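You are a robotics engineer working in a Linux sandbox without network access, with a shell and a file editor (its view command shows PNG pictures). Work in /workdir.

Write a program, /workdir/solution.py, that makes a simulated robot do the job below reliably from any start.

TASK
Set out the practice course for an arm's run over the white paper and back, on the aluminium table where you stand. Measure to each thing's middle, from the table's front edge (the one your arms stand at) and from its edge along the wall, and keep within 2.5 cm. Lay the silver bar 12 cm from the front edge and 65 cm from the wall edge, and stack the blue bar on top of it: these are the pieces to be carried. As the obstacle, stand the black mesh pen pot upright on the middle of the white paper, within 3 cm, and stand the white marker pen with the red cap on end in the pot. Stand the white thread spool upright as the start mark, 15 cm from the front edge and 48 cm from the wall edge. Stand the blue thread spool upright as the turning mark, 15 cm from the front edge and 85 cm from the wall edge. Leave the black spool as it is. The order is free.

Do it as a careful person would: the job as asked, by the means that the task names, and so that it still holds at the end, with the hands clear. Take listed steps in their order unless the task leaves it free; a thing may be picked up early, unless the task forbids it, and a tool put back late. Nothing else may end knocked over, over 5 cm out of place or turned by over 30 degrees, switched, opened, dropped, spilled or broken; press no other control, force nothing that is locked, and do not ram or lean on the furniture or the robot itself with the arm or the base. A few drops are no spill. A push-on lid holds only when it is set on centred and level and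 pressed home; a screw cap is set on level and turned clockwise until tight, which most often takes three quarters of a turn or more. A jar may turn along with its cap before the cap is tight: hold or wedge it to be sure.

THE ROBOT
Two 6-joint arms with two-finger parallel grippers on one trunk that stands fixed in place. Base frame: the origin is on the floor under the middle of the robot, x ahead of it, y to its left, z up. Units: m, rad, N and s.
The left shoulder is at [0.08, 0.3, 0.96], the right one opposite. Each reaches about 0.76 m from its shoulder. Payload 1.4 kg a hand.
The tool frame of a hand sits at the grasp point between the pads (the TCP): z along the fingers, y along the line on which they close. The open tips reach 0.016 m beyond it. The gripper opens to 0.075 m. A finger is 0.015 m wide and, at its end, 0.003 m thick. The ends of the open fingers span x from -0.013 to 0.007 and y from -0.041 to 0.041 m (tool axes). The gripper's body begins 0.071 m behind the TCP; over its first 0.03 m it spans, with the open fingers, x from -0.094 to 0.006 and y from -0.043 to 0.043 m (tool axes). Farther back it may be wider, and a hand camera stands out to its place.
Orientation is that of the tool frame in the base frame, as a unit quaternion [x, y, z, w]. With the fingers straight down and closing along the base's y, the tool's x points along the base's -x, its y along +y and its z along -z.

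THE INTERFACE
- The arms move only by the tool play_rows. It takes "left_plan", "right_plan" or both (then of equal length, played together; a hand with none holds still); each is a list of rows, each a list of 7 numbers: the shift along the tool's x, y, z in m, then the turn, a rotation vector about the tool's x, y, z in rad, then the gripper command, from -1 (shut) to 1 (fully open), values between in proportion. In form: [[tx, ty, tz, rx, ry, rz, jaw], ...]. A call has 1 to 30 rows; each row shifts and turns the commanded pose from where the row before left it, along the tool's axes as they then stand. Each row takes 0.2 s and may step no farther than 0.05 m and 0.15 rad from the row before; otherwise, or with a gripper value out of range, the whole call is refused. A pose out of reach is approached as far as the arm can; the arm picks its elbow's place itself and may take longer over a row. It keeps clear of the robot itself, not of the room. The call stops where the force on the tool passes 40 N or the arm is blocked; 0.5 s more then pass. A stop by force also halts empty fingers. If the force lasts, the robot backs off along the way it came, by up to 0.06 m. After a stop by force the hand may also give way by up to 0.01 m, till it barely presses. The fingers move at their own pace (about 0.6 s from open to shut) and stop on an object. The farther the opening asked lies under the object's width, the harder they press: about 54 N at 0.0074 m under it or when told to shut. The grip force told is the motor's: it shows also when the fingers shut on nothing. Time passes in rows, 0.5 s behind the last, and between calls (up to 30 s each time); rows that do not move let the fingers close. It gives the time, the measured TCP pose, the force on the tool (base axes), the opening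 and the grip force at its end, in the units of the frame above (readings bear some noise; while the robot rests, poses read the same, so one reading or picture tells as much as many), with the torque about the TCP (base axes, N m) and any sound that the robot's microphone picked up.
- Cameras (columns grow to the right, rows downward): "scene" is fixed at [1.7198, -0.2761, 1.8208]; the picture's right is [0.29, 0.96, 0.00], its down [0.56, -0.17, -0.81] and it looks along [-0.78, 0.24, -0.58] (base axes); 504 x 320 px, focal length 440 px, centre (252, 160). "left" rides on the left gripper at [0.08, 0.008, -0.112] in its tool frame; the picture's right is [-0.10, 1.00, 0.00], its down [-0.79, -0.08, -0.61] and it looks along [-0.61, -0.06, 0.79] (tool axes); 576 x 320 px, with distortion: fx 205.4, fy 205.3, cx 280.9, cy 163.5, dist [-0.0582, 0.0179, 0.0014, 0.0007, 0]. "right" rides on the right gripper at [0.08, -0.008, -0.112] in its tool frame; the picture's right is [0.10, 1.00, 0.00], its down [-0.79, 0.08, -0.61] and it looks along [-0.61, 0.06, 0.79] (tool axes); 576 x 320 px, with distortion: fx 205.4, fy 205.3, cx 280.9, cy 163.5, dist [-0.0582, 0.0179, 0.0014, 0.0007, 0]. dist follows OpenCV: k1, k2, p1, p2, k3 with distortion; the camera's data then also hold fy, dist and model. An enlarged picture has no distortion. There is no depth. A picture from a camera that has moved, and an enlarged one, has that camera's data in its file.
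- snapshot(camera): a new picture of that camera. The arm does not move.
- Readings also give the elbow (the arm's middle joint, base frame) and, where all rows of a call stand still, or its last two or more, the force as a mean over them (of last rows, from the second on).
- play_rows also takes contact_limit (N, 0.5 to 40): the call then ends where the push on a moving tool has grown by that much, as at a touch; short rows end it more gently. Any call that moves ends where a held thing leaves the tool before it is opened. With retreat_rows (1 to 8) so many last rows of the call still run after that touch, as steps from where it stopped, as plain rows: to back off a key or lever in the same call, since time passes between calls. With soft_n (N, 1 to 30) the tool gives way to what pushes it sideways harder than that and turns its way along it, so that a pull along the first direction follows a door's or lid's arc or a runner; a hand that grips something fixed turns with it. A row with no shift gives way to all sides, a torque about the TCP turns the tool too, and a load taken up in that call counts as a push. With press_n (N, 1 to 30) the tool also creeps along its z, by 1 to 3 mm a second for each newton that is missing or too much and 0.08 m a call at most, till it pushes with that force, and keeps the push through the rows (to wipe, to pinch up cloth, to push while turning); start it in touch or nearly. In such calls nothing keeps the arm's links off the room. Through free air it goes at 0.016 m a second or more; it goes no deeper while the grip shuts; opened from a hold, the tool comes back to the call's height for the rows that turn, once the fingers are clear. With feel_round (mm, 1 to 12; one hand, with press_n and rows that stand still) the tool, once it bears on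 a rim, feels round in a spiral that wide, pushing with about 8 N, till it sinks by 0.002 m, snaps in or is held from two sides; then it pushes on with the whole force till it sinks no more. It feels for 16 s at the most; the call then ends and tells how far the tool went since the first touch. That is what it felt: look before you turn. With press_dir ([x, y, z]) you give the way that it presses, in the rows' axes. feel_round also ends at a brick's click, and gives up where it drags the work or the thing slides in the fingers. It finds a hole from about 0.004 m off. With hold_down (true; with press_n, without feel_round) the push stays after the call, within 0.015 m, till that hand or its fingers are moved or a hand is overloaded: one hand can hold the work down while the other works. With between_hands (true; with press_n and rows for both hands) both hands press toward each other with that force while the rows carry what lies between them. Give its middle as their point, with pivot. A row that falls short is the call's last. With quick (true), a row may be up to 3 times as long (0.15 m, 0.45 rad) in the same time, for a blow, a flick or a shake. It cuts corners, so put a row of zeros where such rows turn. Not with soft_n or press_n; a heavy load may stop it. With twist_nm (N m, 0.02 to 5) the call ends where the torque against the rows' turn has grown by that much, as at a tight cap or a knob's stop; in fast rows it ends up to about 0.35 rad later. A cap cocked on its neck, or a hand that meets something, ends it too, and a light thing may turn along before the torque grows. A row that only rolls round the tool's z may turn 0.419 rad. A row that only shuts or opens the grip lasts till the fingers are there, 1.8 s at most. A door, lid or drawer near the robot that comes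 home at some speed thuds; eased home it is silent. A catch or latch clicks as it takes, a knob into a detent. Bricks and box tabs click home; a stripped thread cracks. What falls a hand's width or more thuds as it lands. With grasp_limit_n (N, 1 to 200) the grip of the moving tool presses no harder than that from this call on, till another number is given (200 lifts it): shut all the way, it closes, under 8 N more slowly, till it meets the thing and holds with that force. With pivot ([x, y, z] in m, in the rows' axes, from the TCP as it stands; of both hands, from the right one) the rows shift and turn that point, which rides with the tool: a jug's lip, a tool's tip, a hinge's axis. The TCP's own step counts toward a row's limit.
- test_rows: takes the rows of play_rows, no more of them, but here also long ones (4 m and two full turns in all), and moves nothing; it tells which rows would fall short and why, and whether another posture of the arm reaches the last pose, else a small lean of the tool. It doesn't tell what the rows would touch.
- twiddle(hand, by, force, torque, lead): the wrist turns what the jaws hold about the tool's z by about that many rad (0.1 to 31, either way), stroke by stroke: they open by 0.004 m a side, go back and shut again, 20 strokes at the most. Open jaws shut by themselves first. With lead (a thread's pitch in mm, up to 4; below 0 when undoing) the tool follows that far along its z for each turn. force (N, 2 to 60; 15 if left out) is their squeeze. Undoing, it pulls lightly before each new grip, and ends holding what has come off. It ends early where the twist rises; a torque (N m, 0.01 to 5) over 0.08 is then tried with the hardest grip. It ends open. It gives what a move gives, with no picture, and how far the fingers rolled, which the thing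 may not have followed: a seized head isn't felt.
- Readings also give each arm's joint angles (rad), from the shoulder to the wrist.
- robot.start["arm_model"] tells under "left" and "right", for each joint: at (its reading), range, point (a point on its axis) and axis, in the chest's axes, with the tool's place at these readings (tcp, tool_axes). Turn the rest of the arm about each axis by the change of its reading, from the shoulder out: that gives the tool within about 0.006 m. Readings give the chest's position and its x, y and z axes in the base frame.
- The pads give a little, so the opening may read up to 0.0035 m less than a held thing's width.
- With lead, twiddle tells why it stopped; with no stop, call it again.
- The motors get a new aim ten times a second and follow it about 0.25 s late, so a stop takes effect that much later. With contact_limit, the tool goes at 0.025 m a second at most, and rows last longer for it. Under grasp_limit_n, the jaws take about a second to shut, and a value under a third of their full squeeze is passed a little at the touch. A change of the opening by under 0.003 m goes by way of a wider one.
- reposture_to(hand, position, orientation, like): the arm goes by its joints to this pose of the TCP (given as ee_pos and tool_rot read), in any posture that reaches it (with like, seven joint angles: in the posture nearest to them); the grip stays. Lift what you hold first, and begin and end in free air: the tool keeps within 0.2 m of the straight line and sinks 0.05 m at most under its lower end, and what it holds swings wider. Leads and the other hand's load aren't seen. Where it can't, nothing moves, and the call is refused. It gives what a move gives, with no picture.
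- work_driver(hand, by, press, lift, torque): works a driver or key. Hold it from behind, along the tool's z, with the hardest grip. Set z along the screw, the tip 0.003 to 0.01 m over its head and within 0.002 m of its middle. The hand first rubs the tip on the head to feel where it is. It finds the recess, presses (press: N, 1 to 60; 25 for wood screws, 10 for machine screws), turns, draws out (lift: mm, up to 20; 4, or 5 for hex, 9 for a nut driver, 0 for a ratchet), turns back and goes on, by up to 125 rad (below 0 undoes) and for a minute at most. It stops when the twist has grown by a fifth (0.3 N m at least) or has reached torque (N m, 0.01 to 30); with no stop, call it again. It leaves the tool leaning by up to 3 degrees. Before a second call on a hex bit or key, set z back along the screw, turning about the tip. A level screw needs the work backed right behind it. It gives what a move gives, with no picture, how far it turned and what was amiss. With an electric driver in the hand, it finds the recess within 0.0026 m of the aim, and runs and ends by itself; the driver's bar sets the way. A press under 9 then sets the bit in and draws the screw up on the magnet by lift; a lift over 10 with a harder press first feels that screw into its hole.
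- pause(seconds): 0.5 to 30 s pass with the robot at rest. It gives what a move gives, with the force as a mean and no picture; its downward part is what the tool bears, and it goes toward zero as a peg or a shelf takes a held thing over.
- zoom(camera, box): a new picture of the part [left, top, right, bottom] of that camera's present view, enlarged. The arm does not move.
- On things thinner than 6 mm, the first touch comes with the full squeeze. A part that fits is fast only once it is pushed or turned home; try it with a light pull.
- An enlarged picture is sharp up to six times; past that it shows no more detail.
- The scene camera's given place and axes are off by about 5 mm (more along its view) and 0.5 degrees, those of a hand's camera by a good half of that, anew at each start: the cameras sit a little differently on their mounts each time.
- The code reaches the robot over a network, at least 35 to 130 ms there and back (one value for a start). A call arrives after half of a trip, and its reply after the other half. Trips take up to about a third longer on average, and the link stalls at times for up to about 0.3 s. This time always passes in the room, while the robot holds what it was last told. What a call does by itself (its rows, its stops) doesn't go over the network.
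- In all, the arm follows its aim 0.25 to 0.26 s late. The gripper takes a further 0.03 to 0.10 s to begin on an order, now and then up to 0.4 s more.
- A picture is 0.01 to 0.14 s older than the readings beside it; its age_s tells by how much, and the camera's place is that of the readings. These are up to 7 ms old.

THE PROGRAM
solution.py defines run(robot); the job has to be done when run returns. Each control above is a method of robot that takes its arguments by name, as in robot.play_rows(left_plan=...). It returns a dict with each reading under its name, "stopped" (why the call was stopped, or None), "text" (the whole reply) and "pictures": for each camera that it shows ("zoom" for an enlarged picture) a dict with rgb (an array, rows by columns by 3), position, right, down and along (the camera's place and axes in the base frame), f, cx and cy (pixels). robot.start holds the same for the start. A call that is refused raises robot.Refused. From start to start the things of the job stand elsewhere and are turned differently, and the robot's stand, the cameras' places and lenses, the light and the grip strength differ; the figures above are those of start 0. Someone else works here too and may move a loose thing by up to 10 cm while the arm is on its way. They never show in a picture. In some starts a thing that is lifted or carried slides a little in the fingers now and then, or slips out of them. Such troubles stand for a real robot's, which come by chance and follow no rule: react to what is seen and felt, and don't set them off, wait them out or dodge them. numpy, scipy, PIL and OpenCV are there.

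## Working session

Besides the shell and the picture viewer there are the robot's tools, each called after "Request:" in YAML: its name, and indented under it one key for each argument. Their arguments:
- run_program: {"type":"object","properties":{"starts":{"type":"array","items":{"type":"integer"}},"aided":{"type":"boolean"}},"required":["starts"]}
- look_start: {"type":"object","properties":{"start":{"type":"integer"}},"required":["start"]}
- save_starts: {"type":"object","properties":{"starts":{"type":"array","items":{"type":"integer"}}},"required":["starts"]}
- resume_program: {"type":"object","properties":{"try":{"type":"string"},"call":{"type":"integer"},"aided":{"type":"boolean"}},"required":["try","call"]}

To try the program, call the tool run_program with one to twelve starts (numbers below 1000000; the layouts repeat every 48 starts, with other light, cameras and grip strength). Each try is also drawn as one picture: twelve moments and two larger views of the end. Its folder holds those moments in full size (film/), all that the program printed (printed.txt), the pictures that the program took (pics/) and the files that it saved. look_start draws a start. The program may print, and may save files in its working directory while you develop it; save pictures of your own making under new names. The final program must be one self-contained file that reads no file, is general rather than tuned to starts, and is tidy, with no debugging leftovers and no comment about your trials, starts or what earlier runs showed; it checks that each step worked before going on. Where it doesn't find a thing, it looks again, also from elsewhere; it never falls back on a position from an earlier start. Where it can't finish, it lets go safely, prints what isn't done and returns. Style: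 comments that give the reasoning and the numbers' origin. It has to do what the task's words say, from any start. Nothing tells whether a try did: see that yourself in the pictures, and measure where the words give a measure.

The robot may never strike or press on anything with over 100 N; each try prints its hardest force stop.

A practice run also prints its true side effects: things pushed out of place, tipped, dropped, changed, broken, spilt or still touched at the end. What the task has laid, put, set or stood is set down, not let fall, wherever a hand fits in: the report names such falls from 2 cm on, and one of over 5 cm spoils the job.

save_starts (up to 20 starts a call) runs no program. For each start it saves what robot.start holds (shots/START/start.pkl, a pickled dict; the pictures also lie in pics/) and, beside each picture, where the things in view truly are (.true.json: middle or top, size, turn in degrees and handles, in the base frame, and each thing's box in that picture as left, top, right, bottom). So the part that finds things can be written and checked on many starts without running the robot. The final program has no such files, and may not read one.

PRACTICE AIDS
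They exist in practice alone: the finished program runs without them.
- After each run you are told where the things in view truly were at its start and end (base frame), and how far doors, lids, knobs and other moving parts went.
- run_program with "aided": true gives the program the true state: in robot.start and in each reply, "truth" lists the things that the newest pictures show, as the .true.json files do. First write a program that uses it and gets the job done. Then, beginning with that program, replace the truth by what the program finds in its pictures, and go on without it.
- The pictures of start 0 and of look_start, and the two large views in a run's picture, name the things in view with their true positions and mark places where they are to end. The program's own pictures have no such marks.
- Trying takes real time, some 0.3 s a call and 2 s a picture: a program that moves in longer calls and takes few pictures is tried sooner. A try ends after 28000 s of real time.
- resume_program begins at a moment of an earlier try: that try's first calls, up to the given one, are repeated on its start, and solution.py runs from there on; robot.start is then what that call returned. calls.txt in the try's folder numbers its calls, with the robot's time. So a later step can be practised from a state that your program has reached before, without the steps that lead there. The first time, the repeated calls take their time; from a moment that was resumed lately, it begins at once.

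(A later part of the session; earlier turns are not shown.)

```bash
cd /workdir && cat src/p1_model.py
```

```text
"""Set out the practice course on the aluminium table.

The scene camera maps the table and the things on it.  A few pictures from the hand cameras
then tie that map to the arms, whose readings are some degrees off.  From there on the program
loops: look, choose a move that brings the course nearer to done, carry it out, look again.

Units are m, rad, N and s, in the robot's base frame.
"""
from collections import Counter
from contextlib import suppress
from dataclasses import dataclass, replace
from itertools import islice

import cv2
import numpy as np
from scipy.optimize import least_squares
from scipy.sparse.csgraph import dijkstra
from scipy.spatial.transform import Rotation

DEG = np.pi / 180
UP = np.array([0.0, 0.0, 1.0])

# ---------------------------------------------------------------------------- the workplace

TABLE_Z = 0.85            # height of the table top
TABLE_WIDTH = 1.196       # from the wall edge to the free edge, where the monitor's desk begins

# The task's measures: (from the front edge, from the wall edge).
MARKS = {"silver bar": (0.12, 0.65), "white spool": (0.15, 0.48), "blue spool": (0.15, 0.85)}

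# The bar feeder is bolted to the table.  Boxes round its channel and its chute, as
# (from the front edge: least, most; from the wall edge: least, most; height).
FEEDER = [(0.38, 1.0, 0.25, 0.345, 0.11), (0.47, 1.0, 0.0, 0.27, 0.32)]


# ---------------------------------------------------------------------------- geometry

def turn(axis, angle):
    """Rotation matrices about base axis 0, 1 or 2, for an angle or an array of angles."""
    angle = np.asarray(angle, float)
    i, j = (axis + 1) % 3, (axis + 2) % 3
    matrix = np.zeros(angle.shape + (3, 3))
    matrix[..., axis, axis] = 1
    matrix[..., i, i] = matrix[..., j, j] = np.cos(angle)
    matrix[..., j, i] = np.sin(angle)
    matrix[..., i, j] = -np.sin(angle)
    return matrix


def rotation(vector):
    return Rotation.from_rotvec(vector).as_matrix()


def wrap(angle, period=2 * np.pi):
    return (angle + period / 2) % period - period / 2


def unit(vectors):
    return vectors / (np.linalg.norm(vectors, axis=-1, keepdims=True) + 1e-12)


def apart(points, others):
    """Distances as seen from above."""
    return np.linalg.norm((points - others)[..., :2], axis=-1)


def heading(yaw):
    return np.stack([np.cos(yaw), np.sin(yaw), np.zeros_like(yaw)], -1)


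def grid(*axes):
    """All combinations of the given values, one to a row."""
    return np.stack(np.meshgrid(*axes, indexing="ij"), -1).reshape(-1, len(axes))


def lathe(*profile, count=32):
    """Corners of a round solid about z, from (radius, z) pairs."""
    circle = heading(np.linspace(0, 2 * np.pi, count, endpoint=False))
    return np.vstack([radius * circle + z * UP for radius, z in profile])


def cuboid(*size):
    return grid(*[(-length / 2, length / 2) for length in size])


@dataclass(frozen=True)
class Table:
    """The corner where the front edge meets the wall edge, and the way the table runs back."""
    corner: np.ndarray
    yaw: float

    def point(self, front, wall, height=0.0):
        front, wall, height = (np.asarray(v, float)[..., None] for v in (front, wall, height))
        return (self.corner + front * heading(self.yaw) + wall * heading(self.yaw - np.pi / 2)
                + height * UP)

    def measure(self, points):
        """(from the front edge, from the wall edge, height) of points."""
        return (points - self.corner) @ turn(2, self.yaw) * [1, -1, 1]


def feeder_corners(table):
    return [table.point(*grid(box[:2], box[2:4], (0, box[4])).T) for box in FEEDER]


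# ---------------------------------------------------------------------------- the things

STANDING, LYING = 0.0, np.pi / 2


@dataclass(frozen=True)
class Shape:
    """A thing's measures, about its middle, with z along its length (towards top or cap).

    parts are convex pieces as (colour cue, corners, number of outline points to look at);
    the first part is the one by which the thing is spotted.  rests are the ways in which it
    can come to rest on the table, the usual one first.  period is the turn after which it
    looks the same again.
    """
    radius: float
    length: float
    parts: tuple
    rests: tuple
    period: float = 2 * np.pi


def spool(radius, cue, rests=(STANDING, LYING)):
    """90 mm high: thread with a rounded foot and a shoulder, and a red core that stands out."""
    core = lathe((0.0125, 0.037), (0.0138, 0.042), (0.013, 0.045))
    thread = lathe((radius - 0.002, -0.042), (radius, -0.038), (radius - 0.0003, 0.031),
                   (0.016, 0.0385))
    return Shape(radius, 0.09, (("red", core, 20), (cue, thread, 44)), rests)


# All measures are taken from enlarged pictures.  The bars have 2 mm chamfers and a cross hole.
BAR = np.vstack([cuboid(*(np.array([0.021, 0.021, 0.101]) + 0.004 * axis)) for axis in np.eye(3)])
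BAR_TOP = grid([-0.0125], (-0.0108, 0.0108), (-0.051, 0.051))
BAR_HOLE = lathe((0.005, 0.0), count=16)[:, ::-1] + [-0.0125, 0, 0.014]
SHAPES = {
    "paper": Shape(0.177, 0.0, (("paper", cuboid(0.216, 0.279, 0.0), 80),), (STANDING,), np.pi),
    "black spool": spool(0.0355, "dark", (STANDING,)),
    "blue spool": spool(0.0225, "navy"),
    "blue bar": Shape(0.0125, 0.105, (("blue", BAR, 48),), (LYING,), np.pi),
    "marker": Shape(0.009, 0.135, (
        ("red", lathe((0.0092, 0.021), (0.0092, 0.0626), (0.0079, 0.0675)), 24),
        ("red", lathe((0.0083, -0.0675), (0.0083, -0.06)), 10),
        ("any", lathe((0.0084, -0.06), (0.0084, 0.021)), 28)), (LYING,)),
    "white spool": spool(0.0285, "any"),
    "pot": Shape(0.04, 0.098, (
        ("dark", lathe((0.04, -0.049), (0.04, -0.0405)), 36),
        ("dark", lathe((0.0405, 0.0425), (0.0405, 0.049)), 36)), (STANDING, LYING)),
    # Bare metal mirrors the room, so its faces have no colour of their own; only its hole has.
    "silver bar": Shape(0.0125, 0.105, (("dark", BAR_HOLE, 12), ("any", BAR_TOP, 36),
                                        ("any", BAR, 40)), (LYING,)),
}


@dataclass(frozen=True, eq=False)
class Thing:
    """Where a thing is.  Its length leans by lean from upright towards yaw."""
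    name: str
    centre: np.ndarray
    yaw: float
    lean: float

    @property
    def shape(self):
        return SHAPES[self.name]

    @property
    def lying(self):
        return self.lean == LYING

    @property
    def axes(self):
        return turn(2, self.yaw) @ turn(1, self.lean)

    def parts(self):
        return [(cue, corners @ self.axes.T + self.centre, count)
                for cue, corners, count in self.shape.parts]

    def corners(self):
        return np.vstack([corners for _, corners, _ in self.parts()])

    def shifted(self, x, y, yaw=0.0, z=0.0):
        return replace(self, centre=self.centre + [x, y, z], yaw=self.yaw + yaw)

    def away(self, other):
        return apart(self.centre, other.centre)

    def distance(self, points):
        """How far points are outside the thing; below 0 inside.  The pot is an open tube."""
        x, y, z = np.moveaxis((points - self.centre) @ self.axes, -1, 0)
        across = np.maximum(abs(x), abs(y)) if "bar" in self.name else np.hypot(x, y)
        across = across - self.shape.radius
        if self.name == "pot":
            across = abs(across + 0.001) - 0.0015
        along = abs(z) - self.shape.length / 2
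        return np.hypot(across.clip(0), along.clip(0)) + np.maximum(across, along).clip(None, 0)


def on_top(thing):
    """Whether the thing is a bar that lies on the other one."""
    return "bar" in thing.name and thing.centre[2] > TABLE_Z + 2 * thing.shape.radius


def in_pot(thing):
    return thing.name == "marker" and not thing.lying


def rides(thing):
    """Whether the thing is on or in another."""
    return on_top(thing) or in_pot(thing)


def bears(other, thing):
    """Whether the other thing is a bar that lies under the thing's middle."""
    return "bar" in other.name and other.distance(thing.centre - 2 * thing.shape.radius * UP) < 0


def resting(name, place, yaw, lean):
    """The thing at rest on the table at place (x, y)."""
    shape = SHAPES[name]
    height = shape.radius if lean == LYING else shape.length / 2
    return Thing(name, np.array([place[0], place[1], TABLE_Z + height]), yaw, lean)


# ---------------------------------------------------------------------------- the arms

# Links as robot.start["arm_model"] gives them: a turntable, three joints with parallel axes,
# then a wrist whose two axes meet at WRIST (tool axes, from the TCP).
SHOULDER_OUT, SHOULDER_Z = 0.02, 0.96
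UPPER_ARM, FOREARM, WRIST_LINK = 0.264, 0.2522, 0.074
ELBOW_STRAIGHT = 0.2403   # the elbow's reading with the arm stretched
WRIST = np.array([-0.044, 0.0, -0.1663])
FINGERS_DOWN = np.diag([-1.0, 1.0, -1.0])
JOINTS = [0, 1, 3, 4, 5, 6]   # the readings list a seventh joint that this arm lacks
OPENING = 0.075


def tool_axes(poses):
    """Tool axes of poses (x, y, z, yaw, tilt): the fingers lean by tilt from down towards yaw.

    The line on which they close is always level, so that they square up whatever they grip.
    """
    return turn(2, poses[..., 3]) @ turn(1, -poses[..., 4]) @ FINGERS_DOWN


class Arm:
    """Kinematics of one arm, and its errors.

    A joint's true angle is its reading plus its offset, and the whole arm is off by shift.
    """

    def __init__(self, side, model):
        self.side = side
        self.sign = 1 if side == "left" else -1     # the arms are mirror images
        self.foot = np.array([*model["point"][0][:2], 0.0])
        self.limits = np.array(model["range"])[JOINTS]
        self.offsets = np.zeros(6)
        self.shift = np.zeros(3)
        self.mount = np.zeros(6)    # the hand camera's turn and shift on its mount, tool axes

    def links(self, angles):
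        """Places of the shoulder, the elbow, the forearm's end and the wrist."""
        outward = heading(-self.sign * angles[..., 0])
        pitch = np.cumsum(angles[..., 1:4], -1) - [0, ELBOW_STRAIGHT, 0]
        places = [self.foot + SHOULDER_OUT * outward + SHOULDER_Z * UP]
        for i, length in enumerate((UPPER_ARM, FOREARM, WRIST_LINK)):
            lean = pitch[..., i, None]
            places.append(places[-1] + length * (np.sin(lean) * outward + np.cos(lean) * UP))
        return places

    def forward(self, angles):
        """TCP and tool axes for joint angles."""
        axes = (turn(2, -self.sign * angles[..., 0]) @ turn(1, angles[..., 1:4].sum(-1) - np.pi)
                @ turn(0, self.sign * (angles[..., 4] - np.pi / 2))
                @ turn(2, self.sign * angles[..., 5]) @ FINGERS_DOWN)
        return self.links(angles)[-1] - axes @ WRIST, axes

    def inverse(self, tcp, axes):
        """Joint angles for tool poses, and the slack left in the tightest joint (below 0: none)."""
        wrist = tcp + axes @ WRIST - self.foot
        bearing = np.arctan2(wrist[..., 1], wrist[..., 0])
        local = turn(2, -bearing) @ axes @ FINGERS_DOWN
        pitch = np.arctan2(local[..., 0, 2], local[..., 2, 2]) + np.pi
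        out = np.hypot(wrist[..., 0], wrist[..., 1]) - SHOULDER_OUT - WRIST_LINK * np.sin(pitch)
        high = wrist[..., 2] - SHOULDER_Z - WRIST_LINK * np.cos(pitch)
        cosine = (out ** 2 + high ** 2 - UPPER_ARM ** 2 - FOREARM ** 2) / (2 * UPPER_ARM * FOREARM)
        bend = np.arccos(np.clip(cosine, -1, 1))
        shoulder = np.arctan2(out, high) - np.arctan2(FOREARM * np.sin(bend),
                                                      UPPER_ARM + FOREARM * np.cos(bend))
        angles = np.stack([
            -self.sign * bearing, shoulder, bend + ELBOW_STRAIGHT,
            wrap(pitch - shoulder - bend - ELBOW_STRAIGHT),
            np.pi / 2 - self.sign * np.arcsin(np.clip(local[..., 1, 2], -1, 1)),
            self.sign * np.arctan2(local[..., 1, 0], local[..., 1, 1])], -1)
        reading = angles - self.offsets
        slack = np.minimum(reading - self.limits[:, 0], self.limits[:, 1] - reading).min(-1)
        # An elbow within 0.2 rad of straight adds under 3 mm of reach and follows poorly.  A wrist
        # bent far sideways brings two axes into line, and makes a stretched arm sway.
        sideways = abs(angles[..., 4] - np.pi / 2)
        elbow = np.minimum(bend, bend - self.offsets[2]) - 0.2 - (sideways - 0.4).clip(0)
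        return angles, np.min([slack, elbow, 1.15 - sideways], 0)

    def slack(self, poses):
        return self.inverse(poses[..., :3] - self.shift, tool_axes(poses))[1]

    def bearing(self, points):
        return np.arctan2(points[..., 1] - self.foot[1], points[..., 0] - self.foot[0])

    def out_to(self, points):
        return apart(points, self.foot)

    def swung(self, poses, height):
        """Poses raised by a turn of the shoulder alone.

        Friction makes the big joints start late.  On a straight way up or down the wrist would
        get ahead of them and scrub the load over the table; on this way there is only a delay.
        """
        bearing = self.bearing(poses[..., :3] + tool_axes(poses) @ WRIST)
        angle = height / (((poses[..., :3] - self.foot) * heading(bearing)).sum(-1) - SHOULDER_OUT)
        ahead = angle * (SHOULDER_Z - poses[..., 2] - height / 2)
        return poses + np.stack(np.broadcast_arrays(ahead * np.cos(bearing), ahead * np.sin(bearing), height,
                                                    0, angle * np.cos(poses[..., 3] - bearing)), -1)

    def read(self, reply):
        """TCP and tool axes as the motors tell them."""
        return (np.array(reply[self.side + "_ee_pos"]),
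                Rotation.from_quat(reply[self.side + "_tool_rot"]).as_matrix())

    def true(self, tcp, axes):
        """Where the tool truly is when it reads as given."""
        tcp, axes = self.forward(self.inverse(tcp, axes)[0] + self.offsets)
        return tcp + self.shift, axes

    def command(self, tcp, axes):
        """What the tool must read to be truly as given."""
        return self.forward(self.inverse(tcp - self.shift, axes)[0] - self.offsets)
```

```bash
cd /workdir && cat src/p2_vision.py src/p3_calib.py
```

```text
# ---------------------------------------------------------------------------- pictures

# The step across an outline that counts as a full match, for each colour cue.
FULL_CONTRAST = {"red": 0.2, "blue": 0.15, "navy": 0.2, "dark": 0.35, "paper": 0.12, "any": 0.12}

# Convex pieces of the gripper, in tool axes, measured in enlarged scene pictures.  A finger is a
# three-cornered plate; its corners are (x, thickness outward from its inner face, z).
FINGER = np.array([(x, y * thick, z) for x, z, thick in (
    (0.0076, 0.016, 0.003), (-0.005, 0.016, 0.003), (-0.047, -0.035, 0.013),
    (0.0076, -0.071, 0.029), (-0.094, -0.05, 0.029), (-0.094, -0.071, 0.029)) for y in (0, 1)])
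PALM = grid((-0.094, 0.008), (-0.05, 0.05), (-0.11, -0.058))


def fingers(opening):
    return [(FINGER + [0, opening / 2, 0]) * [1, side, 1] for side in (-1, 1)]


def arm_pieces(arm, readings):
    """Convex pieces that enclose an arm and its hand."""
    tcp, axes = arm.true(*arm.read(readings))
    joints = arm.links(arm.inverse(tcp, axes)[0])
    hand = fingers(readings[arm.side + "_grip_width"]) + [
        PALM, grid((-0.08, 0), (-0.035, 0.035), (-0.2, -0.1)), grid((0, 0.1), (-0.02, 0.02), (-0.135, -0.105))]
    return ([piece @ axes.T + tcp for piece in hand]
            + [np.vstack([cuboid(0.07, 0.07, 0.07) + end for end in link]) for link in zip(joints, joints[1:])])


def sample(image, pixels):
    """Interpolated values of an image at an array of (column, row) pairs."""
    flat = pixels.reshape(-1, 2).astype(np.float32)
    padded = np.resize(flat, (len(flat) // 1024 + 1, 1024, 2))    # remap wants a 2-D block
    values = cv2.remap(image, padded, None, cv2.INTER_LINEAR, borderMode=cv2.BORDER_REPLICATE)
    return values.reshape(-1, *image.shape[2:])[:len(flat)].reshape(
        pixels.shape[:-1] + image.shape[2:])


def outline(corners, eye, count):
    """Evenly spaced points on a convex solid's outline as seen from eye, with its tangents."""
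    rays = corners - eye
    ahead = unit(rays.mean(0))
    across = unit(np.cross(ahead, np.eye(3)[np.abs(ahead).argmin()]))
    flat = rays @ np.stack([across, np.cross(ahead, across)], 1) / (rays @ ahead)[:, None]
    hull = cv2.convexHull(flat.astype(np.float32), returnPoints=False)[:, 0]
    hull = np.r_[hull, hull[0]]
    walked = np.r_[0, np.cumsum(np.linalg.norm(np.diff(flat[hull], axis=0), axis=1))]
    stops = (np.arange(count) + 0.5) / count * walked[-1]
    side = np.searchsorted(walked, stops) - 1
    share = (stops - walked[side]) / (walked[side + 1] - walked[side])
    along = corners[hull[side + 1]] - corners[hull[side]]
    return corners[hull[side]] + share[:, None] * along, unit(along)


class View:
    """A picture with its camera.  place and axes are the best known; given holds the told ones."""

    def __init__(self, picture):
        self.rgb = np.asarray(picture["rgb"], np.float32)
        self.size = np.array(self.rgb.shape[1::-1])
        axes = np.stack([picture["right"], picture["down"], picture["along"]], 1)
        self.given = np.array(picture["position"], float), Rotation.from_matrix(axes).as_matrix()
        self.place, self.axes = self.given
        self.focal = np.array([picture["f"], picture.get("fy", picture["f"])])
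        self.middle = np.array([picture["cx"], picture["cy"]])
        self.distortion = picture.get("dist")
        self.blind = np.zeros(self.rgb.shape[:2], np.uint8)
        self.cues = {}

    def cue(self, name, blur=0.7):
        """A map of how red, blue, dark or paper-like the picture is.

        All are ratios, so that exposure drops out, and only their steps are used, so that a
        colour cast drops out too.  12 grey levels are added to calm the grain in the dark.
        """
        if (name, blur) not in self.cues and blur > 0.7:
            self.cues[name, blur] = cv2.GaussianBlur(self.cue(name), (0, 0), blur)
        elif (name, blur) not in self.cues:
            image = cv2.GaussianBlur(self.rgb, (0, 0), 0.7) + 12
            red, green, blue = image.transpose(2, 0, 1)
            if name == "red":       # orange and yellow have far more green than blue
                values = np.maximum(red - green - np.abs(green - blue), 0) / (red + green)
            elif name == "blue":
                values = np.maximum((blue - red) / (blue + red), -0.05)
            elif name == "navy":    # blue where it is lit, black where it is not
                values = self.cue("blue") + 0.4 * self.cue("dark")
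            elif name == "dark":
                values = -np.log(red + green + blue)
            elif name == "paper":   # lighter than the table, and bluer even than its glare
                values = 2 * np.log(blue / green) + 0.5 * np.log(green)
            else:
                values = np.log(image) / np.sqrt(3, dtype=np.float32)
            self.cues[name, blur] = values
        return self.cues[name, blur]

    def contrast(self, name, inside, outside, blur=0.7):
        """The step of a cue from pixels inside an outline to pixels outside; 1 is a full match."""
        step = sample(self.cue(name, blur), inside) - sample(self.cue(name, blur), outside)
        return (np.linalg.norm(step, axis=-1) if name == "any" else step) / FULL_CONTRAST[name]

    def match(self, name, pixels, normals, hidden, blur):
        """How well outlines, one to a row, lie on steps of a cue: about 1 where they do."""
        step = self.contrast(name, pixels - 1.6 * blur * normals, pixels + 1.6 * blur * normals, blur)
        return np.where(self.clear(pixels, hidden), np.tanh(step) + 0.1 * step.clip(0, 4), 0.2).mean(1)

    def pixels(self, points, place=None, axes=None):
        if place is None:
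            place, axes = self.place, self.axes
        local = (points - place) @ axes
        flat = local[..., :2] / np.maximum(local[..., 2:], 1e-3)
        if self.distortion is not None:     # OpenCV's model, held steady outside the picture
            k1, k2, p1, p2, k3 = self.distortion
            x, y = flat[..., 0], flat[..., 1]
            r2 = np.minimum(x * x + y * y, 4)
            gain = 1 + r2 * (k1 + r2 * (k2 + r2 * k3))
            flat = np.stack([x * gain + 2 * p1 * x * y + p2 * (r2 + 2 * x * x),
                             y * gain + p1 * (r2 + 2 * y * y) + 2 * p2 * x * y], -1)
        return flat * self.focal + self.middle

    def in_front(self, points):
        return ((points - self.place) @ self.axes[:, 2]).min() > 0.015

    def clear(self, pixels, hidden):
        """Whether pixels lie in the picture and are not marked in hidden."""
        return ((pixels > 1) & (pixels < self.size - 2)).all(-1) & (sample(hidden, pixels) == 0)

    def cover(self, mask, corners, grow):
        """Mark a convex solid in mask, with grow pixels to spare."""
        if self.in_front(corners):
            hull = cv2.convexHull(np.clip(self.pixels(corners), -3000, 3000).astype(np.float32))
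            hull = np.round(hull).astype(np.int32)
            cv2.fillConvexPoly(mask, hull, 1)
            cv2.polylines(mask, [hull], True, 1, 2 * grow + 1)

    def hidden_by(self, others, behind=None):
        """Mask of the pixels that are blind or show other things (those before behind, if given)."""
        mask = self.blind.copy()
        for other in others:
            nearer = behind is None or behind.name == "paper" or (
                np.linalg.norm(other.centre - self.place) < np.linalg.norm(behind.centre - self.place))
            if nearer and other.name != "paper":
                self.cover(mask, other.corners(), 1)
        return mask

    def traced(self, corners, count):
        """Points on a solid's outline, their pixels and the outward normals there."""
        points, tangents = outline(corners, self.place, count)
        pixels = self.pixels(points)
        normals = unit(self.pixels(points + 1e-4 * tangents) - pixels)[:, ::-1] * [1, -1]
        normals *= np.sign(((pixels - pixels.mean(0)) * normals).sum())
        return points, pixels, normals


class HandView(View):
    """A hand camera's picture, with the readings that it was taken at."""

    def __init__(self, picture, arm, reply):
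        super().__init__(picture)
        self.arm = arm
        self.tcp, tool = arm.read(reply)
        self.angles = arm.inverse(self.tcp, tool)[0]
        self.mounted = tool.T @ (self.place - self.tcp), tool.T @ self.axes
        # The mount is up to 3 mm off, which is 6 pixels at the fingers.
        for piece in fingers(reply[arm.side + "_grip_width"]) + [PALM]:
            self.cover(self.blind, piece @ tool.T + self.tcp, 6)
        self.place, self.axes = self.camera(arm.offsets, arm.shift, arm.mount)

    def camera(self, offsets, shift, mount):
        """The camera's place and axes, if the arm has these errors."""
        tcp, tool = self.arm.forward(self.angles + offsets)
        return (tcp + shift + tool @ (self.mounted[0] + mount[3:]),
                tool @ rotation(mount[:3]) @ self.mounted[1])


def tiles(view):
    """Boxes of the scene picture that cover the workplace, enlarged to about 1.4 mm a pixel."""
    points = grid(np.arange(0.25, 0.92, 0.03), np.arange(-0.52, 0.86, 0.03), (TABLE_Z, TABLE_Z + 0.12))
    pixels = view.pixels(points)
    pixels = pixels[view.clear(pixels, view.blind)]
    depth = np.mean((points - view.place) @ view.axes[:, 2])
    size = view.size / min(6, depth / view.focal[0] / 0.0014)
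    low, high, overlap = pixels.min(0), pixels.max(0), 0.12 * size
    counts = np.ceil((high - low - overlap) / (size - overlap)).astype(int)
    corners = grid(*map(np.linspace, low, high - size, counts)).clip(0, view.size - size)
    return [np.r_[corner, corner + size].tolist() for corner in corners
            if (abs(pixels - corner - size / 2) < (size - overlap) / 2).all(1).any()]


def stitch(pictures):
    """One picture from equally enlarged ones.  Their exposures differ, so the seams are faded."""
    middles = np.array([[p["cx"], p["cy"]] for p in pictures])
    middle = middles.max(0)
    height, width = pictures[0]["rgb"].shape[:2]
    size = tuple(np.ceil(middle - middles.min(0) + [width, height]).astype(int))
    rows, columns = np.ogrid[:height, :width]
    fade = (np.minimum(rows + 1, height - rows).clip(0, 30)
            * np.minimum(columns + 1, width - columns).clip(0, 30))[..., None]
    total = 0
    for picture, own in zip(pictures, middles):
        scale = pictures[0]["f"] / picture["f"]
        weighed = np.dstack([picture["rgb"] * fade, fade]).astype(np.float32)
        total = total + cv2.warpAffine(weighed, np.c_[scale * np.eye(2), middle - scale * own], size)
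    view = View({**pictures[0], "cx": middle[0], "cy": middle[1],
                 "rgb": total[..., :3] / np.maximum(total[..., 3:], 1e-3)})
    view.blind = cv2.dilate((total[..., 3] < 0.5).astype(np.uint8), np.ones((13, 13), np.uint8))
    return view


# ---------------------------------------------------------------------------- finding things

@dataclass
class Edges:
    """Edges found for a thing's outline: its points (own axes), and pixels and normals seen."""
    points: np.ndarray
    pixels: np.ndarray
    normals: np.ndarray
    support: float      # share of the visible outline that has an edge right at it
    visible: float      # share of the outline that is in view

    def misfit(self, view, thing, place=None, axes=None):
        """How many pixels each edge lies off the outline."""
        points = self.points @ thing.axes.T + thing.centre
        return ((view.pixels(points, place, axes) - self.pixels) * self.normals).sum(1)


def find_edges(view, thing, hidden, reach):
    """Seek the thing's edges across its expected outline, up to reach pixels either way."""
    found, supports, visibles = [(np.zeros((0, 3)), np.zeros((0, 2)), np.zeros((0, 2)))], [], []
    for cue, corners, count in thing.parts():
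        if not view.in_front(corners):
            visibles.append(0.0)
            continue
        points, pixels, normals = view.traced(corners, count)
        # A camera's error changes an outline's size by up to 3 %, which counts on large ones.
        slack = 0.015 * np.ptp(pixels, axis=0).clip(0, 200).mean()
        steps = np.arange(-reach - slack, reach + slack, 0.5)
        across = normals[:, None]
        line = pixels[:, None] + steps[:, None] * across
        strength = view.contrast(cue, line - across, line + across)
        best = (strength.clip(0, 3) * np.exp(-0.5 * (steps / steps[0]) ** 2)).argmax(1)
        best = best.clip(1, len(steps) - 2)
        rows = np.arange(count)
        for _ in range(2):      # the nearness weight must not pull the edge off its crest
            best += np.sign(strength[rows, best + 1] - strength[rows, best - 1]).astype(int) * (
                np.maximum(strength[rows, best + 1], strength[rows, best - 1]) > strength[rows, best])
            best = best.clip(1, len(steps) - 2)
        before, peak, after = (strength[rows, best + i] for i in (-1, 0, 1))
        offset = steps[best] + (0.25 * (after - before)
                                / np.maximum(2 * peak - before - after, 1e-6)).clip(-0.5, 0.5)
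        edge = pixels + offset[:, None] * normals
        visible = view.clear(pixels, hidden) & view.clear(edge + normals, hidden)
        good = visible & (peak > 0.3) & (peak >= np.maximum(before, after))
        found.append(((points[good] - thing.centre) @ thing.axes, edge[good], normals[good]))
        visibles.append(visible.mean())
        supports.append((good & (np.abs(offset) < 1.5 + slack)).mean())
    return Edges(*map(np.vstack, zip(*found)), sum(supports) / max(sum(visibles), 1e-6),
                 float(np.mean(visibles)))


@dataclass
class Fit:
    """A thing as fitted to pictures."""
    thing: Thing
    support: float      # share of the visible outline that has an edge right at it
    visible: float      # how much outline is in view: 1 for each picture that shows all of it

    @property
    def trust(self):
        """From 0 to 1; a thing that is mostly hidden is trusted less."""
        return self.support * min(1.0, self.visible / 0.5)

    @property
    def evidence(self):
        """For choosing among fits: by chance alone, edges support up to half of an outline."""
        return self.visible * (self.support - 0.5)


def slide(views, masks, thing, reaches):
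    """Slide and turn a thing till its outline lies on the edges found within so many pixels."""
    # The weak pull on the step holds whatever the pictures leave free, like a spool's yaw.
    # A lone hand camera may be a few millimetres too high or low, so the height gives a little.
    spread = np.array([0.02, 0.02, 0.3, 0.003 if isinstance(views[0], HandView) else 1e-5])
    for reach in reaches:
        found = [find_edges(view, thing, mask, reach) for view, mask in zip(views, masks)]
        seen = [(view, edges) for view, edges in zip(views, found) if len(edges.points) >= 10]
        if not seen:
            break

        def residuals(scaled):
            moved = thing.shifted(*scaled * spread)
            return np.concatenate([edges.misfit(view, moved) for view, edges in seen] + [scaled])

        fit = least_squares(residuals, np.zeros(4), loss="cauchy", f_scale=max(0.8, reach / 4))
        thing = thing.shifted(*fit.x * spread)
    visible = sum(edges.visible for edges in found)
    return Fit(thing, sum(edges.support * edges.visible for edges in found) / max(visible, 1e-6), visible)


def refine(views, thing, others):
    """The best fit near a thing's supposed place.  A wide search comes second, as it can stray."""
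    masks = [view.hidden_by(others, thing) for view in views]
    near = slide(views, masks, thing, (4, 3, 3))
    if near.support > 0.9:
        return near
    return max(near, slide(views, masks, thing, (9, 6, 4, 3, 3)), key=lambda fit: fit.support)


def search(view, name, hidden, area):
    """Try a thing at all places that area admits, in all its rests; give the best few."""
    shape = SHAPES[name]
    spacing, blur, turn_step = (0.008, 4, 4 * DEG) if name == "paper" else (0.004, 1.5, 7.5 * DEG)
    places = grid(np.arange(0.2, 0.95, spacing), np.arange(-0.6, 0.8, spacing), [TABLE_Z])
    places = places[area(places)]
    places = places[view.clear(view.pixels(places), view.blind * 0) & ((places - view.place) @ view.axes[:, 2] > 0.05)]
    if len(places) == 0:
        return []
    # Skip the places where the thing's first part would not stand out from its surroundings.
    cue, spot = shape.parts[0][:2]
    width = np.sort(np.ptp(spot, axis=0))[1] * view.focal[0] / np.linalg.norm(
        places.mean(0) - view.place)
    lively = view.cue(cue, round(width / 5, 1)) - view.cue(cue, round(width, 1))
    lively = (lively > 0.25 * FULL_CONTRAST[cue]).astype(np.uint8) * (view.blind == 0)
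    # An outline changes little while the thing stays within a cell of 0.2 m.
    cells = np.floor(places / 0.2).astype(int) @ [1, 100, 0]
    shifts, tried = places * [1, 1, 0], []
    for lean in shape.rests:
        for yaw in np.arange(0, shape.period, turn_step) if lean or name == "paper" else [0.0]:
            parts = resting(name, (0, 0), yaw, lean).parts()
            likely = view.clear(view.pixels(shifts + parts[0][1].mean(0)), 1 - lively)
            for cell in np.unique(cells[likely]):
                batch = shifts[likely & (cells == cell)]
                score = 0
                for cue, corners, count in parts:
                    points, _, normals = view.traced(corners + batch.mean(0), count // 2)
                    pixels = view.pixels(points + (batch - batch.mean(0))[:, None])
                    score = score + view.match(cue, pixels, normals, hidden, blur)
                tried.append((score.max(), resting(name, batch[score.argmax()], yaw, lean)))
    picks = []
    for _, thing in sorted(tried, key=lambda pair: -pair[0]):
        if len(picks) < 8 and not any(
                pick.lean == thing.lean and pick.away(thing) < 0.01
                and abs(wrap(pick.yaw - thing.yaw)) < 0.2 for pick in picks):
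            picks.append(thing)
    return picks


def locate(views, name, others, expected, area):
    """Find a thing where it is expected, or else in area, if one is given.  None if it is not seen."""
    def fitted(guess, views=views):
        fit = refine(views, guess, others)
        if on_top(fit.thing):   # a single view tells no heights
            possible = len(views) > 1 or any(bears(other, fit.thing) for other in others)
        else:                   # two things cannot share a place: a like outline there is the other's
            possible = not any(fit.thing.away(other) < 0.7 * (guess.shape.radius + other.shape.radius)
                               for other in others if "paper" not in (name, other.name) and not rides(other))
        # Seen from one side, a half-hidden standing thing can pass for a toppled one.
        return replace(fit, support=possible * fit.support - 0.1 * (guess.lean != guess.shape.rests[0]))

    fits = []
    if expected and expected.lean in expected.shape.rests:
        fit = fitted(expected)
        # A long thing's sides fit just as well when it has slid lengthwise; only its ends tell.
        for slid in (-0.02, 0.02) if expected.lying and fit.support < 0.85 else ():
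            rival = fitted(expected.shifted(*slid * heading(expected.yaw)[:2]))
            fit = rival if rival.trust > fit.trust + 0.08 else fit
        if fit.trust >= 0.7:
            return fit.thing
        fits.append(fit)
    for view in views if area else ():
        found = [fitted(guess, [view]) for guess in search(view, name, view.hidden_by(others), area)]
        for fit in sorted((fit for fit in found if fit.trust > 0.5), key=lambda fit: -fit.evidence)[:3]:
            guess = resting(name, fit.thing.centre, fit.thing.yaw, fit.thing.lean)
            fits.append(fitted(guess))
            if name == "blue bar":      # it would look the same from here if it lay on the other bar
                sight = view.place - guess.centre
                fits.append(fitted(replace(guess, centre=guess.centre + 2 * guess.shape.radius * sight / sight[2])))
    fits = [fit for fit in fits if area and fit.trust >= 0.58]
    return max(fits, key=lambda fit: fit.evidence).thing if fits else None


def marker_in_pot(view, pot):
    """The marker as it leans on the pot's rim, known by its cap, or None."""
    tried = []
    for yaw, lean, aside in grid(np.arange(0, 360, 10) * DEG, np.arange(5, 36, 6) * DEG, (-0.012, 0, 0.012)):
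        marker = Thing("marker", pot.centre, yaw, lean)
        inside = np.sqrt((pot.shape.radius - 0.011) ** 2 - aside ** 2)
        at_rim = pot.centre + turn(2, yaw) @ [inside, aside, pot.shape.length / 2]
        over_middle = 0.092 / np.cos(lean) - marker.shape.length / 2    # the pot is 92 mm deep for it
        marker = replace(marker, centre=at_rim - over_middle * marker.axes[:, 2])
        cue, cap, count = marker.parts()[0]
        if view.in_front(cap):
            _, pixels, normals = view.traced(cap, count)
            tried.append((view.match(cue, pixels[None], normals, view.blind, 1.0)[0], marker))
    score, marker = max(tried, key=lambda pair: pair[0], default=(0, None))
    return marker if score > 0.6 else None


# ---------------------------------------------------------------------------- calibration

MID_REACH = np.array([0.0, 0.6, 1.5, 1.0, np.pi / 2, 0.0])

# The errors to be expected, after the robot's description.  The scene camera: 0.5 degrees and
# 5 mm, more along its view.  An arm: its joints (2 to 6 degrees in all, most of it in the
# wrist), its shift, and its camera on the mount, which is half as far off as the scene camera.
SCENE_SPREAD = np.r_[[0.5 * DEG] * 3, 0.006, 0.006, 0.012]
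ARM_SPREAD = np.r_[np.array([0.5, 0.6, 1.3, 2.0, 1.5, 2.5]) * DEG, [0.03] * 3, [0.3 * DEG] * 3, [0.003] * 3]


def slide_edges(view, thing, hidden, reach):
    """Like find_edges for a camera that is far off: slide the outline over the picture whole."""
    if not view.in_front(thing.corners()):
        return None
    traces = [(cue, *view.traced(corners, count // 2)) for cue, corners, count in thing.parts()]
    shifts = grid(*[np.arange(-reach, reach + 1, 2.0)] * 2)
    scores = np.mean([view.match(cue, pixels + shifts[:, None], normals, hidden, 1.5)
                      for cue, _, pixels, normals in traces], 0)
    points, pixels, normals = (np.vstack([trace[i] for trace in traces]) for i in (1, 2, 3))
    pixels = pixels + shifts[scores.argmax()]
    return Edges((points - thing.centre) @ thing.axes, pixels, normals, scores.max(),
                 view.clear(pixels, hidden).mean())


def adjust(scene, hands, arms, things, sightings, tolerance):
    """Fit the scene camera, the arms' errors and the things' places to all sightings at once.

    A sighting is (view, name, edges).  Edges that stay more than about tolerance pixels off
    lose their say, so that a wrong match or a thing that has been moved does no harm.
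    """
    names = list(things)
    seen = {view: [(names.index(name), edges) for other, name, edges in sightings if other is view]
            for view in [scene] + hands}
    spread = np.r_[SCENE_SPREAD, ARM_SPREAD, ARM_SPREAD, [0.05, 0.05, 0.2] * len(names)]

    def unpack(scaled):
        values = scaled * spread
        place, axes = scene.given
        cameras = {scene: (place + axes @ values[3:6], axes @ rotation(values[:3]))}
        errors = {arm: np.split(row, [6, 9]) for arm, row in zip(arms, values[6:36].reshape(2, -1))}
        cameras.update({view: view.camera(*errors[view.arm]) for view in hands})
        return cameras, errors, [things[name].shifted(*step)
                                 for name, step in zip(names, values[36:].reshape(-1, 3))]

    def residuals(scaled):
        cameras, errors, moved = unpack(scaled)
        frames = [(thing.axes.T, thing.centre) for thing in moved]
        misfits = []
        for view, found in seen.items():
            if found:
                points = np.vstack([edges.points @ frames[i][0] + frames[i][1] for i, edges in found])
                off = view.pixels(points, *cameras[view]) - np.vstack([e.pixels for _, e in found])
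                misfits.append((off * np.vstack([e.normals for _, e in found])).sum(1))
        misfit = np.concatenate(misfits) / tolerance
        # However the joints are off, the fingertips are within 3 mm of their reading at mid reach.
        tips = [arm.forward(MID_REACH + errors[arm][0])[0] + errors[arm][1] - arm.forward(MID_REACH)[0]
                for arm in arms]
        # Neighbouring edges share their errors, so each counts for less than one.
        return np.r_[0.3 * np.sign(misfit) * np.sqrt(np.log1p(misfit ** 2)),
                     np.ravel(tips) / 0.003, scaled]

    place, axes = scene.given
    start = np.r_[Rotation.from_matrix(axes.T @ scene.axes).as_rotvec(), (scene.place - place) @ axes,
                  np.ravel([np.r_[arm.offsets, arm.shift, arm.mount] for arm in arms]),
                  np.zeros(3 * len(names))]
    cameras, errors, moved = unpack(least_squares(residuals, start / spread, max_nfev=12).x)
    for view, (place, axes) in cameras.items():
        view.place, view.axes = place, axes
    for arm in arms:
        arm.offsets, arm.shift, arm.mount = errors[arm]
    return dict(zip(names, moved))


def calibrate(scene, hands, arms, things):
    """Bring all pictures to agree, from coarse to fine.  Gives the things and the sightings."""
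    # At first a thing may show 50 pixels off: 5 degrees of the hand and 35 mm of the map.
    for reach, tolerance in ((50, 12), (20, 5), (6, 2), (3, 1.2)):
        sightings = []
        for view in [scene] + hands:
            for name, thing in things.items():
                hidden = view.hidden_by([other for other in things.values() if other is not thing], thing)
                if reach < 10 or view is scene:
                    edges = find_edges(view, thing, hidden, min(reach, 4))
                    good = edges.support > 0.5 and edges.visible > 0.25
                else:
                    edges = slide_edges(view, thing, view.blind, reach)
                    good = edges and edges.support > 0.7 and edges.visible > 0.6
                if good:
                    sightings.append((view, name, edges))
        things = adjust(scene, hands, arms, things, sightings, tolerance)
    return things, sightings


def edge_profile(view, hidden, table, across, offsets, span):
    """How strong a step the picture shows along lines parallel to an edge of the table.

    across is 0 for the front edge and 1 for the wall edge; the lines lie offsets inside it and
    run over span.  Steps are averaged over 20 mm with their sign, to calm the grain, and are
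    capped, so that a short bright thing counts for less than a long faint edge.
    """
    along = np.arange(*span, 0.02)[:, None] + np.arange(0, 0.02, 0.004)
    sides = []
    for shift in (-0.003, 0.003):
        pair = [offsets[:, None, None] + shift, along]
        sides.append(view.pixels(table.point(pair[across], pair[1 - across])))
    clear = (view.clear(sides[0], hidden) & view.clear(sides[1], hidden)).all(-1)
    step = (sample(view.cue("any"), sides[0]) - sample(view.cue("any"), sides[1])).mean(2)
    strength = np.linalg.norm(step, axis=-1).clip(0, 0.12)
    return (strength * clear).sum(1) / np.maximum(clear.sum(1), 5)


def first_crest(offsets, profile):
    """The innermost edge in a profile that runs outward: the table top itself is plain."""
    risen = np.flatnonzero(profile > max(0.025, 0.45 * profile.max()))
    if len(risen) == 0 or risen[0] == 0:
        return None
    crest = np.s_[risen[0]:risen[0] + 10]
    return np.average(offsets[crest], weights=(profile[crest] / profile[crest].max()) ** 4)


def find_table(corner_view, scene, things):
    """The table's front and wall edges, or None if the corner is not to be seen.

    The left hand's camera looks at the corner from the same side every time and finds both
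    edges safely.  The scene camera, which shares its errors with the map, then sharpens them.
    """
    table = Table(np.array([0.34, 0.72, TABLE_Z]), 0.0)    # the middle of the range searched
    for view, reach, spans in ((corner_view, 0.15, [(0.1, 0.4), (0.04, 0.24)]),
                               (scene, 0.022, [(0.05, 1.1), (0.02, 0.24)])):
        offsets = np.arange(reach, -reach, -0.001)
        for across, span in enumerate(spans):
            hidden = view.hidden_by(things.values())
            if view is scene:
                for box in feeder_corners(table):
                    view.cover(hidden, box, 0)
            turns = np.arange(-2, 2.1, 0.1) * DEG if view is scene and across == 0 else [0.0]
            turned = [replace(table, yaw=table.yaw + angle) for angle in turns]
            profiles = [edge_profile(view, hidden, each, across, offsets, span) for each in turned]
            best = np.argmax([np.sum(profile ** 4) for profile in profiles])
            offset = first_crest(offsets, profiles[best])
            if offset is not None:
                table = replace(turned[best], corner=turned[best].point(*np.eye(2)[across] * offset))
            elif view is corner_view:
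                return None
    return table
```

```bash
cd /workdir && cat dev/exp_pot5.py && cat dev/spy.py && ls runs | tail -30 && ls dev
```

```text
# ======== experiment: pot cycles, watching the paper
def _st(w,arm=None):
    T={t['name']:t for t in w.robot.snapshot(camera=arm.side if arm else 'scene')['truth']}
    if arm and not {'pen pot','sheet of paper'}<=set(T): return _st(w)
    p=T.get('pen pot',{}); q=T['sheet of paper']; c=np.array(q['corners']); e=c[1]-c[0]+c[2]-c[3]
    return np.array(p.get('centre',[0,0,0])),p.get('tilt',90),np.array(q['centre']),wrap(np.arctan2(e[1],e[0]),np.pi/2)
def _job(self,names):
    for _ in range(6):
        move=self.planner.next_move(names)
        if not move: break
        s0=_st(self)
        try: self.carry_out(move)
        except Hitch as h: print('#hitch',h)
        self.withdraw(move.arm); s1=_st(self); print('#JOB',move.thing.name,'paper',(1000*(s1[2]-s0[2])[:2]).round()); self.survey()
def _cycles(self,n):
    P=self.planner; s=_st(self); bias=(self.things['pot'].centre-s[0])*[1,1,0]; move=None; home=s[2].copy(); g=np.random.default_rng(int(1e5*abs(bias[0])))
    if s[1]>20 or np.linalg.norm(bias)>.015: print('#skip'); return
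    f=lambda v:'(%d,%d)'%tuple((1000*v@R)[:2].round())
    for k in range(n):
        pot=self.things['pot']=resting('pot',s[0]+bias,0.,STANDING)
        try:
            if move is None:
                ms=list(P.moves(pot,[pot],P.others('pot')))
                if not ms: print('#out of reach'); return
                move=ms[0]; arm=move.arm; self.openings[arm]=opening_for(pot); off=move.grasp-np.r_[pot.centre,0,0]; R=turn(2,move.grasp[3])
                self.travel(arm,backed(move.grasp)); self.reach(arm,backed(move.grasp,.4*BACK),CARRY,within=.004)
            grasp=np.r_[pot.centre,0,0]+off
            self.reach(arm,grasp,CREEP,within=.004)
            self.set_fingers(arm,0.)
            self.reach(arm,arm.swung(grasp,LIFT),CARRY,within=.007)
            lean=(0,0,4)[k%3]*DEG
            place=grasp+np.r_[0,0,.04*np.sin(lean)-.09*(1-np.cos(lean)),0,lean]-np.r_[.09*np.sin(lean)*heading(grasp[3]),0,0]
            d=(s[2]-s[0])*[1,1,0]
            if np.linalg.norm(d)>.015 and arm.slack(place+np.r_[d,0,0])>.03: place=place+np.r_[d,0,0]
            above=arm.swung(place,LIFT); self.reach(arm,above,CARRY,within=.003)
            s1=_st(self,arm); log=[]; go=self.go
            def spy(a,goal,*x,**kw):
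                z=self.pose(a)[2]; o=go(a,goal,*x,**kw); log.append('%d'%round(1000*(z-self.pose(a)[2]))+'s'*bool(o)); return o
            self.go=spy; low=self.lower(arm,above,place); del self.go
            err=self.pose(arm)-place; s2=s3=_st(self,arm); note=''
            if k%4==3:
                d=(home-s2[2])*[1,1,0]
                if np.linalg.norm(d)<.02: d=.04*heading(grasp[3]+g.uniform(1.7,4.6))
                h=self.pose(arm); goal=h+np.r_[d,0,0]
                if arm.slack(goal)>0.02:
                    press=g.choice([.005,.015])
                    self.go(arm,arm.swung(h,-press),CREEP); self.go(arm,self.pose(arm)+np.r_[d,0,0],CREEP); self.go(arm,arm.swung(self.pose(arm),press),CREEP)
                    s3=_st(self,arm); note=f" SLIDE p{1000*press:.0f} ask{f(d)} hand{f((self.pose(arm)-h)[:3])}z{1000*(self.pose(arm)-h)[2]:.0f} pot{f(s3[0]-s2[0])}t{s3[1]} paper{f(s3[2]-s2[2])} turn{np.degrees(s3[3]-s2[3]):.0f}"
        except Hitch as h: print('#hitch',h); self.let_go(arm,.034); self.withdraw(arm); return
        h0=self.pose(arm); steps=self.width(arm)+0.0035*np.array([1,1,1,1,2,2,3,3,4,4]); self.set_fingers(arm,*steps); self.set_fingers(arm,.034)
        s4=_st(self,arm); ev=np.linalg.norm((s4[0]-s3[0])[:2])>.012 or s4[1]>5
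        print(f"#CYC {k} {arm.side[0]}{np.degrees(grasp[4]):.0f} lean{lean/DEG:.0f} lift{f(s1[2]-s[2])} low{1000*low:.0f} [{','.join(log)}] err{f(err[:3])}{np.degrees(err[4]):.0f} h{1000*(s2[0][2]-.899):.0f} t{s2[1]} press{f(s2[2]-s1[2])} rel{f(s4[2]-s3[2])} pot{f(s4[0]-s3[0])} sink{1000*(self.pose(arm)-h0)[2]:.0f}"+note)
        s=s4
        if ev:
            self.let_go(arm,.034); self.withdraw(arm); move=None; s=_st(self)
            if s[1]>20: print('toppled'); return
    if move: self.let_go(arm,.034); self.withdraw(arm)
def _work(self):
    self.get_bearings(); self.planner=Planner(self.arms,self.table,self.things)
    _job(self,['silver bar','pot'])
    _cycles(self,16)
Worker.work=_work; _W['m']=None
_peek=lambda *a:None


# ======== development only: logs every call
import pickle as _pk, time as _tm, traceback as _tb
np.set_printoptions(precision=3,suppress=True,linewidth=200)
_run=run; _W={}; _LOG=[]
def _wrap(cls,name,after=None,before=None):
    f=getattr(cls,name)
    def g(self,*a,**k):
        if before: before(self,*a,**k)
        t0=_tm.process_time(); o=f(self,*a,**k)
        if after: after(self,o,_tm.process_time()-t0,*a,**k)
        return o
    setattr(cls,name,g)
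def _fmt(w,t): return f"{t.name[:7]}({w.table.measure(t.centre)[0]:.3f},{w.table.measure(t.centre)[1]:.3f}"+(f",{np.degrees(wrap(t.yaw)):.0f}" if t.lean else '')+(f",lean{np.degrees(t.lean):.0f}" if t.lean not in t.shape.rests[:1] else '')+(',top' if 'bar' in t.name and on_top(t) else '')+')'
_N=[0]
def _call(w,o,dt,tool,**k):
    _N[0]+=1; _W['w']=w
    _LOG.append((_N[0],tool,k,{a:b for a,b in o.items() if a!='pictures'},{c:{a:b for a,b in p.items() if a!='rgb'} for c,p in o.get('pictures',{}).items()}))
def _go(w,o,dt,arm,goal,pace,**k):
    e=w.pose(arm)-goal; R=turn(2,goal[3])
    print(f"  #{_N[0]} {arm.side[0]} go {goal[:3]} y{np.degrees(goal[3]):.0f} t{np.degrees(goal[4]):.0f} err(ahead,side,up){(1000*e[:3]@R).round(1)} {np.degrees(e[3:]).round(1)} F{np.array(w.readings[arm.side+'_ft_force']).round(1)} w{1000*w.width(arm):.1f} g{w.readings[arm.side+'_grasp_force']:.0f}",(o or '')[:70],'CL' if k else '')
def _fing(w,o,dt,arm,*op): print(f"  #{_N[0]} {arm.side[0]} fingers {op[-1]:.3f} -> w{1000*w.width(arm):.1f} grip {w.readings[arm.side+'_grasp_force']} z{w.pose(arm)[2]:.4f} F{np.array(w.readings[arm.side+'_ft_force']).round(1)}")
def _map(w,o,dt,*a,**k): print(f"#{_N[0]} MAP {dt:.0f}s",' '.join(_fmt(w,t) for t in w.things.values()),'MISSING' if len(w.things)<8 else '')
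def _mv(p,m,dt,*a):
    w=_W['w']
    if m: print(f"#{_N[0]} MOVE {dt:.0f}s {m.arm.side} {_fmt(w,m.thing)} -> {_fmt(w,m.target)} tilt {np.degrees(m.grasp[4]):.0f}/{np.degrees(m.place[4]):.0f} way {len(m.way)} h{100*(m.way[:,2].max()-m.grasp[2]):.0f}")
def _aim(w,o,dt,m): print(f"  #{_N[0]} aim corr {(1000*(o-m.grasp)[:3]).round(1)} {np.degrees((o-m.grasp)[3]):.1f}")
_K=[0]
def _view(w,v,dt,*a):
    _K[0]+=1; n=f"v{_N[0]:03d}_{a[0].side if a else 'scene'}"
    cv2.imwrite(n+'.jpg',v.rgb[...,::-1].clip(0,255).astype(np.uint8),[1,96])
    _LOG.append((_N[0],'view',n,dict(place=v.place,axes=v.axes,given=v.given,focal=v.focal,middle=v.middle,distortion=v.distortion,blind=np.packbits(v.blind),things={k:(t.name,t.centre,t.yaw,t.lean) for k,t in w.things.items()},table=w.table and (w.table.corner,w.table.yaw),arms={r.side:(r.offsets,r.shift,r.mount) for r in w.arms}),None))
_wrap(Worker,'call',_call); _wrap(Worker,'go',_go); _wrap(Worker,'set_fingers',_fing); _wrap(Worker,'survey',_map); _wrap(Worker,'get_bearings',_map)
_wrap(Planner,'next_move',_mv); _wrap(Worker,'aim',_aim); _wrap(Worker,'scene_view',_view); _wrap(Worker,'hand_view',_view)
_TN={'silver bar':'raw aluminium bar','blue bar':'finished anodised bar','pot':'pen pot','marker':'marker pen','white spool':'part-used thread spool','blue spool':'part-used thread spool'}
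def _peek(w,m,tag):
    if 'truth' not in w.readings: return
    v=w.hand_view(m.arm); tr=w.readings.get('truth'); 
    tr=tr if isinstance(tr,list) else sum([x if isinstance(x,list) else [x] for x in tr.values()],[])
    c=[t for t in tr if isinstance(t,dict) and t.get('name')==_TN[m.thing.name]]
    p=w.pose(m.arm); A=turn(2,p[3])
    if not c: print(f"  #{_N[0]} PEEK {tag} none",str(tr)[:0]); return
    t=min(c,key=lambda t:np.linalg.norm(np.array(t['centre'])-p[:3]))
    exp=tool_axes(p)@((m.thing.centre-m.grasp[:3])@tool_axes(m.grasp))
    print(f"  #{_N[0]} PEEK {tag} off(ahead,side,up) {(1000*(np.array(t['centre'])-p[:3]-exp)@A).round(1)}",{k:v for k,v in t.items() if k not in('name','centre','box','size')})
_wrap(Worker,'take_hold',lambda w,o,dt,m,g:_peek(w,m,'gripped'))
_wrap(Worker,'lower',lambda w,o,dt,a,*p:print(f"  #{_N[0]} LOWERED {1000*o:.1f}"),before=lambda w,a,*p:_peek(w,_W['m'],'above'))
_wrap(Worker,'let_go',before=lambda w,a,op:_peek(w,_W['m'],'lowered'))
_wrap(Worker,'carry_out',before=lambda w,m:_W.update(m=m))
def run(robot):
    import builtins,functools
    f=open('dbg.txt','w'); real=builtins.print
    def pr(*a,**k):
        real(*a,file=f,flush=True)
        if not str(a[0]).lstrip().startswith('#'): real(*a)
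    globals()['print']=pr
    try: _run(robot)
    except Exception: pr(_tb.format_exc())
    finally: _pk.dump(_LOG,open('log.pkl','wb'))
022_start18
022_start29
022_start3
022_start49
022_start59
022_start6
023_start103
023_start104
023_start108
023_start109
023_start111
023_start112
023_start113
023_start115
023_start116
023_start117
023_start96
023_start98
024_start144
024_start146
024_start151
024_start152
024_start156
024_start157
024_start159
024_start160
024_start161
024_start163
024_start164
024_start165
a1.py
a2.py
a3.py
a4.py
cals.pkl
cmd.py
data.py
exp1.py
exp2.py
exp3.py
exp4.py
exp_pot.py
exp_pot2.py
exp_pot3.py
exp_pot4.py
exp_pot5.py
kin.py
kin0.py
mc.py
o.png
rec.py
rl.py
spy.py
story.py
sub.py
t1.py
t10.py
t11.py
t12.py
t13.py
t14.py
t15.py
t16.py
t17.py
t18.py
t19.py
t2.py
t20.py
t21.py
t22.py
t23.py
t24.py
t25.py
t26.py
t27.py
t28.py
t29.py
t3.py
t30.py
t31.py
t32.py
t33.py
t4.py
t5.py
t6.py
t7.py
t8.py
t9.py
truecam.py
vis0.py
```

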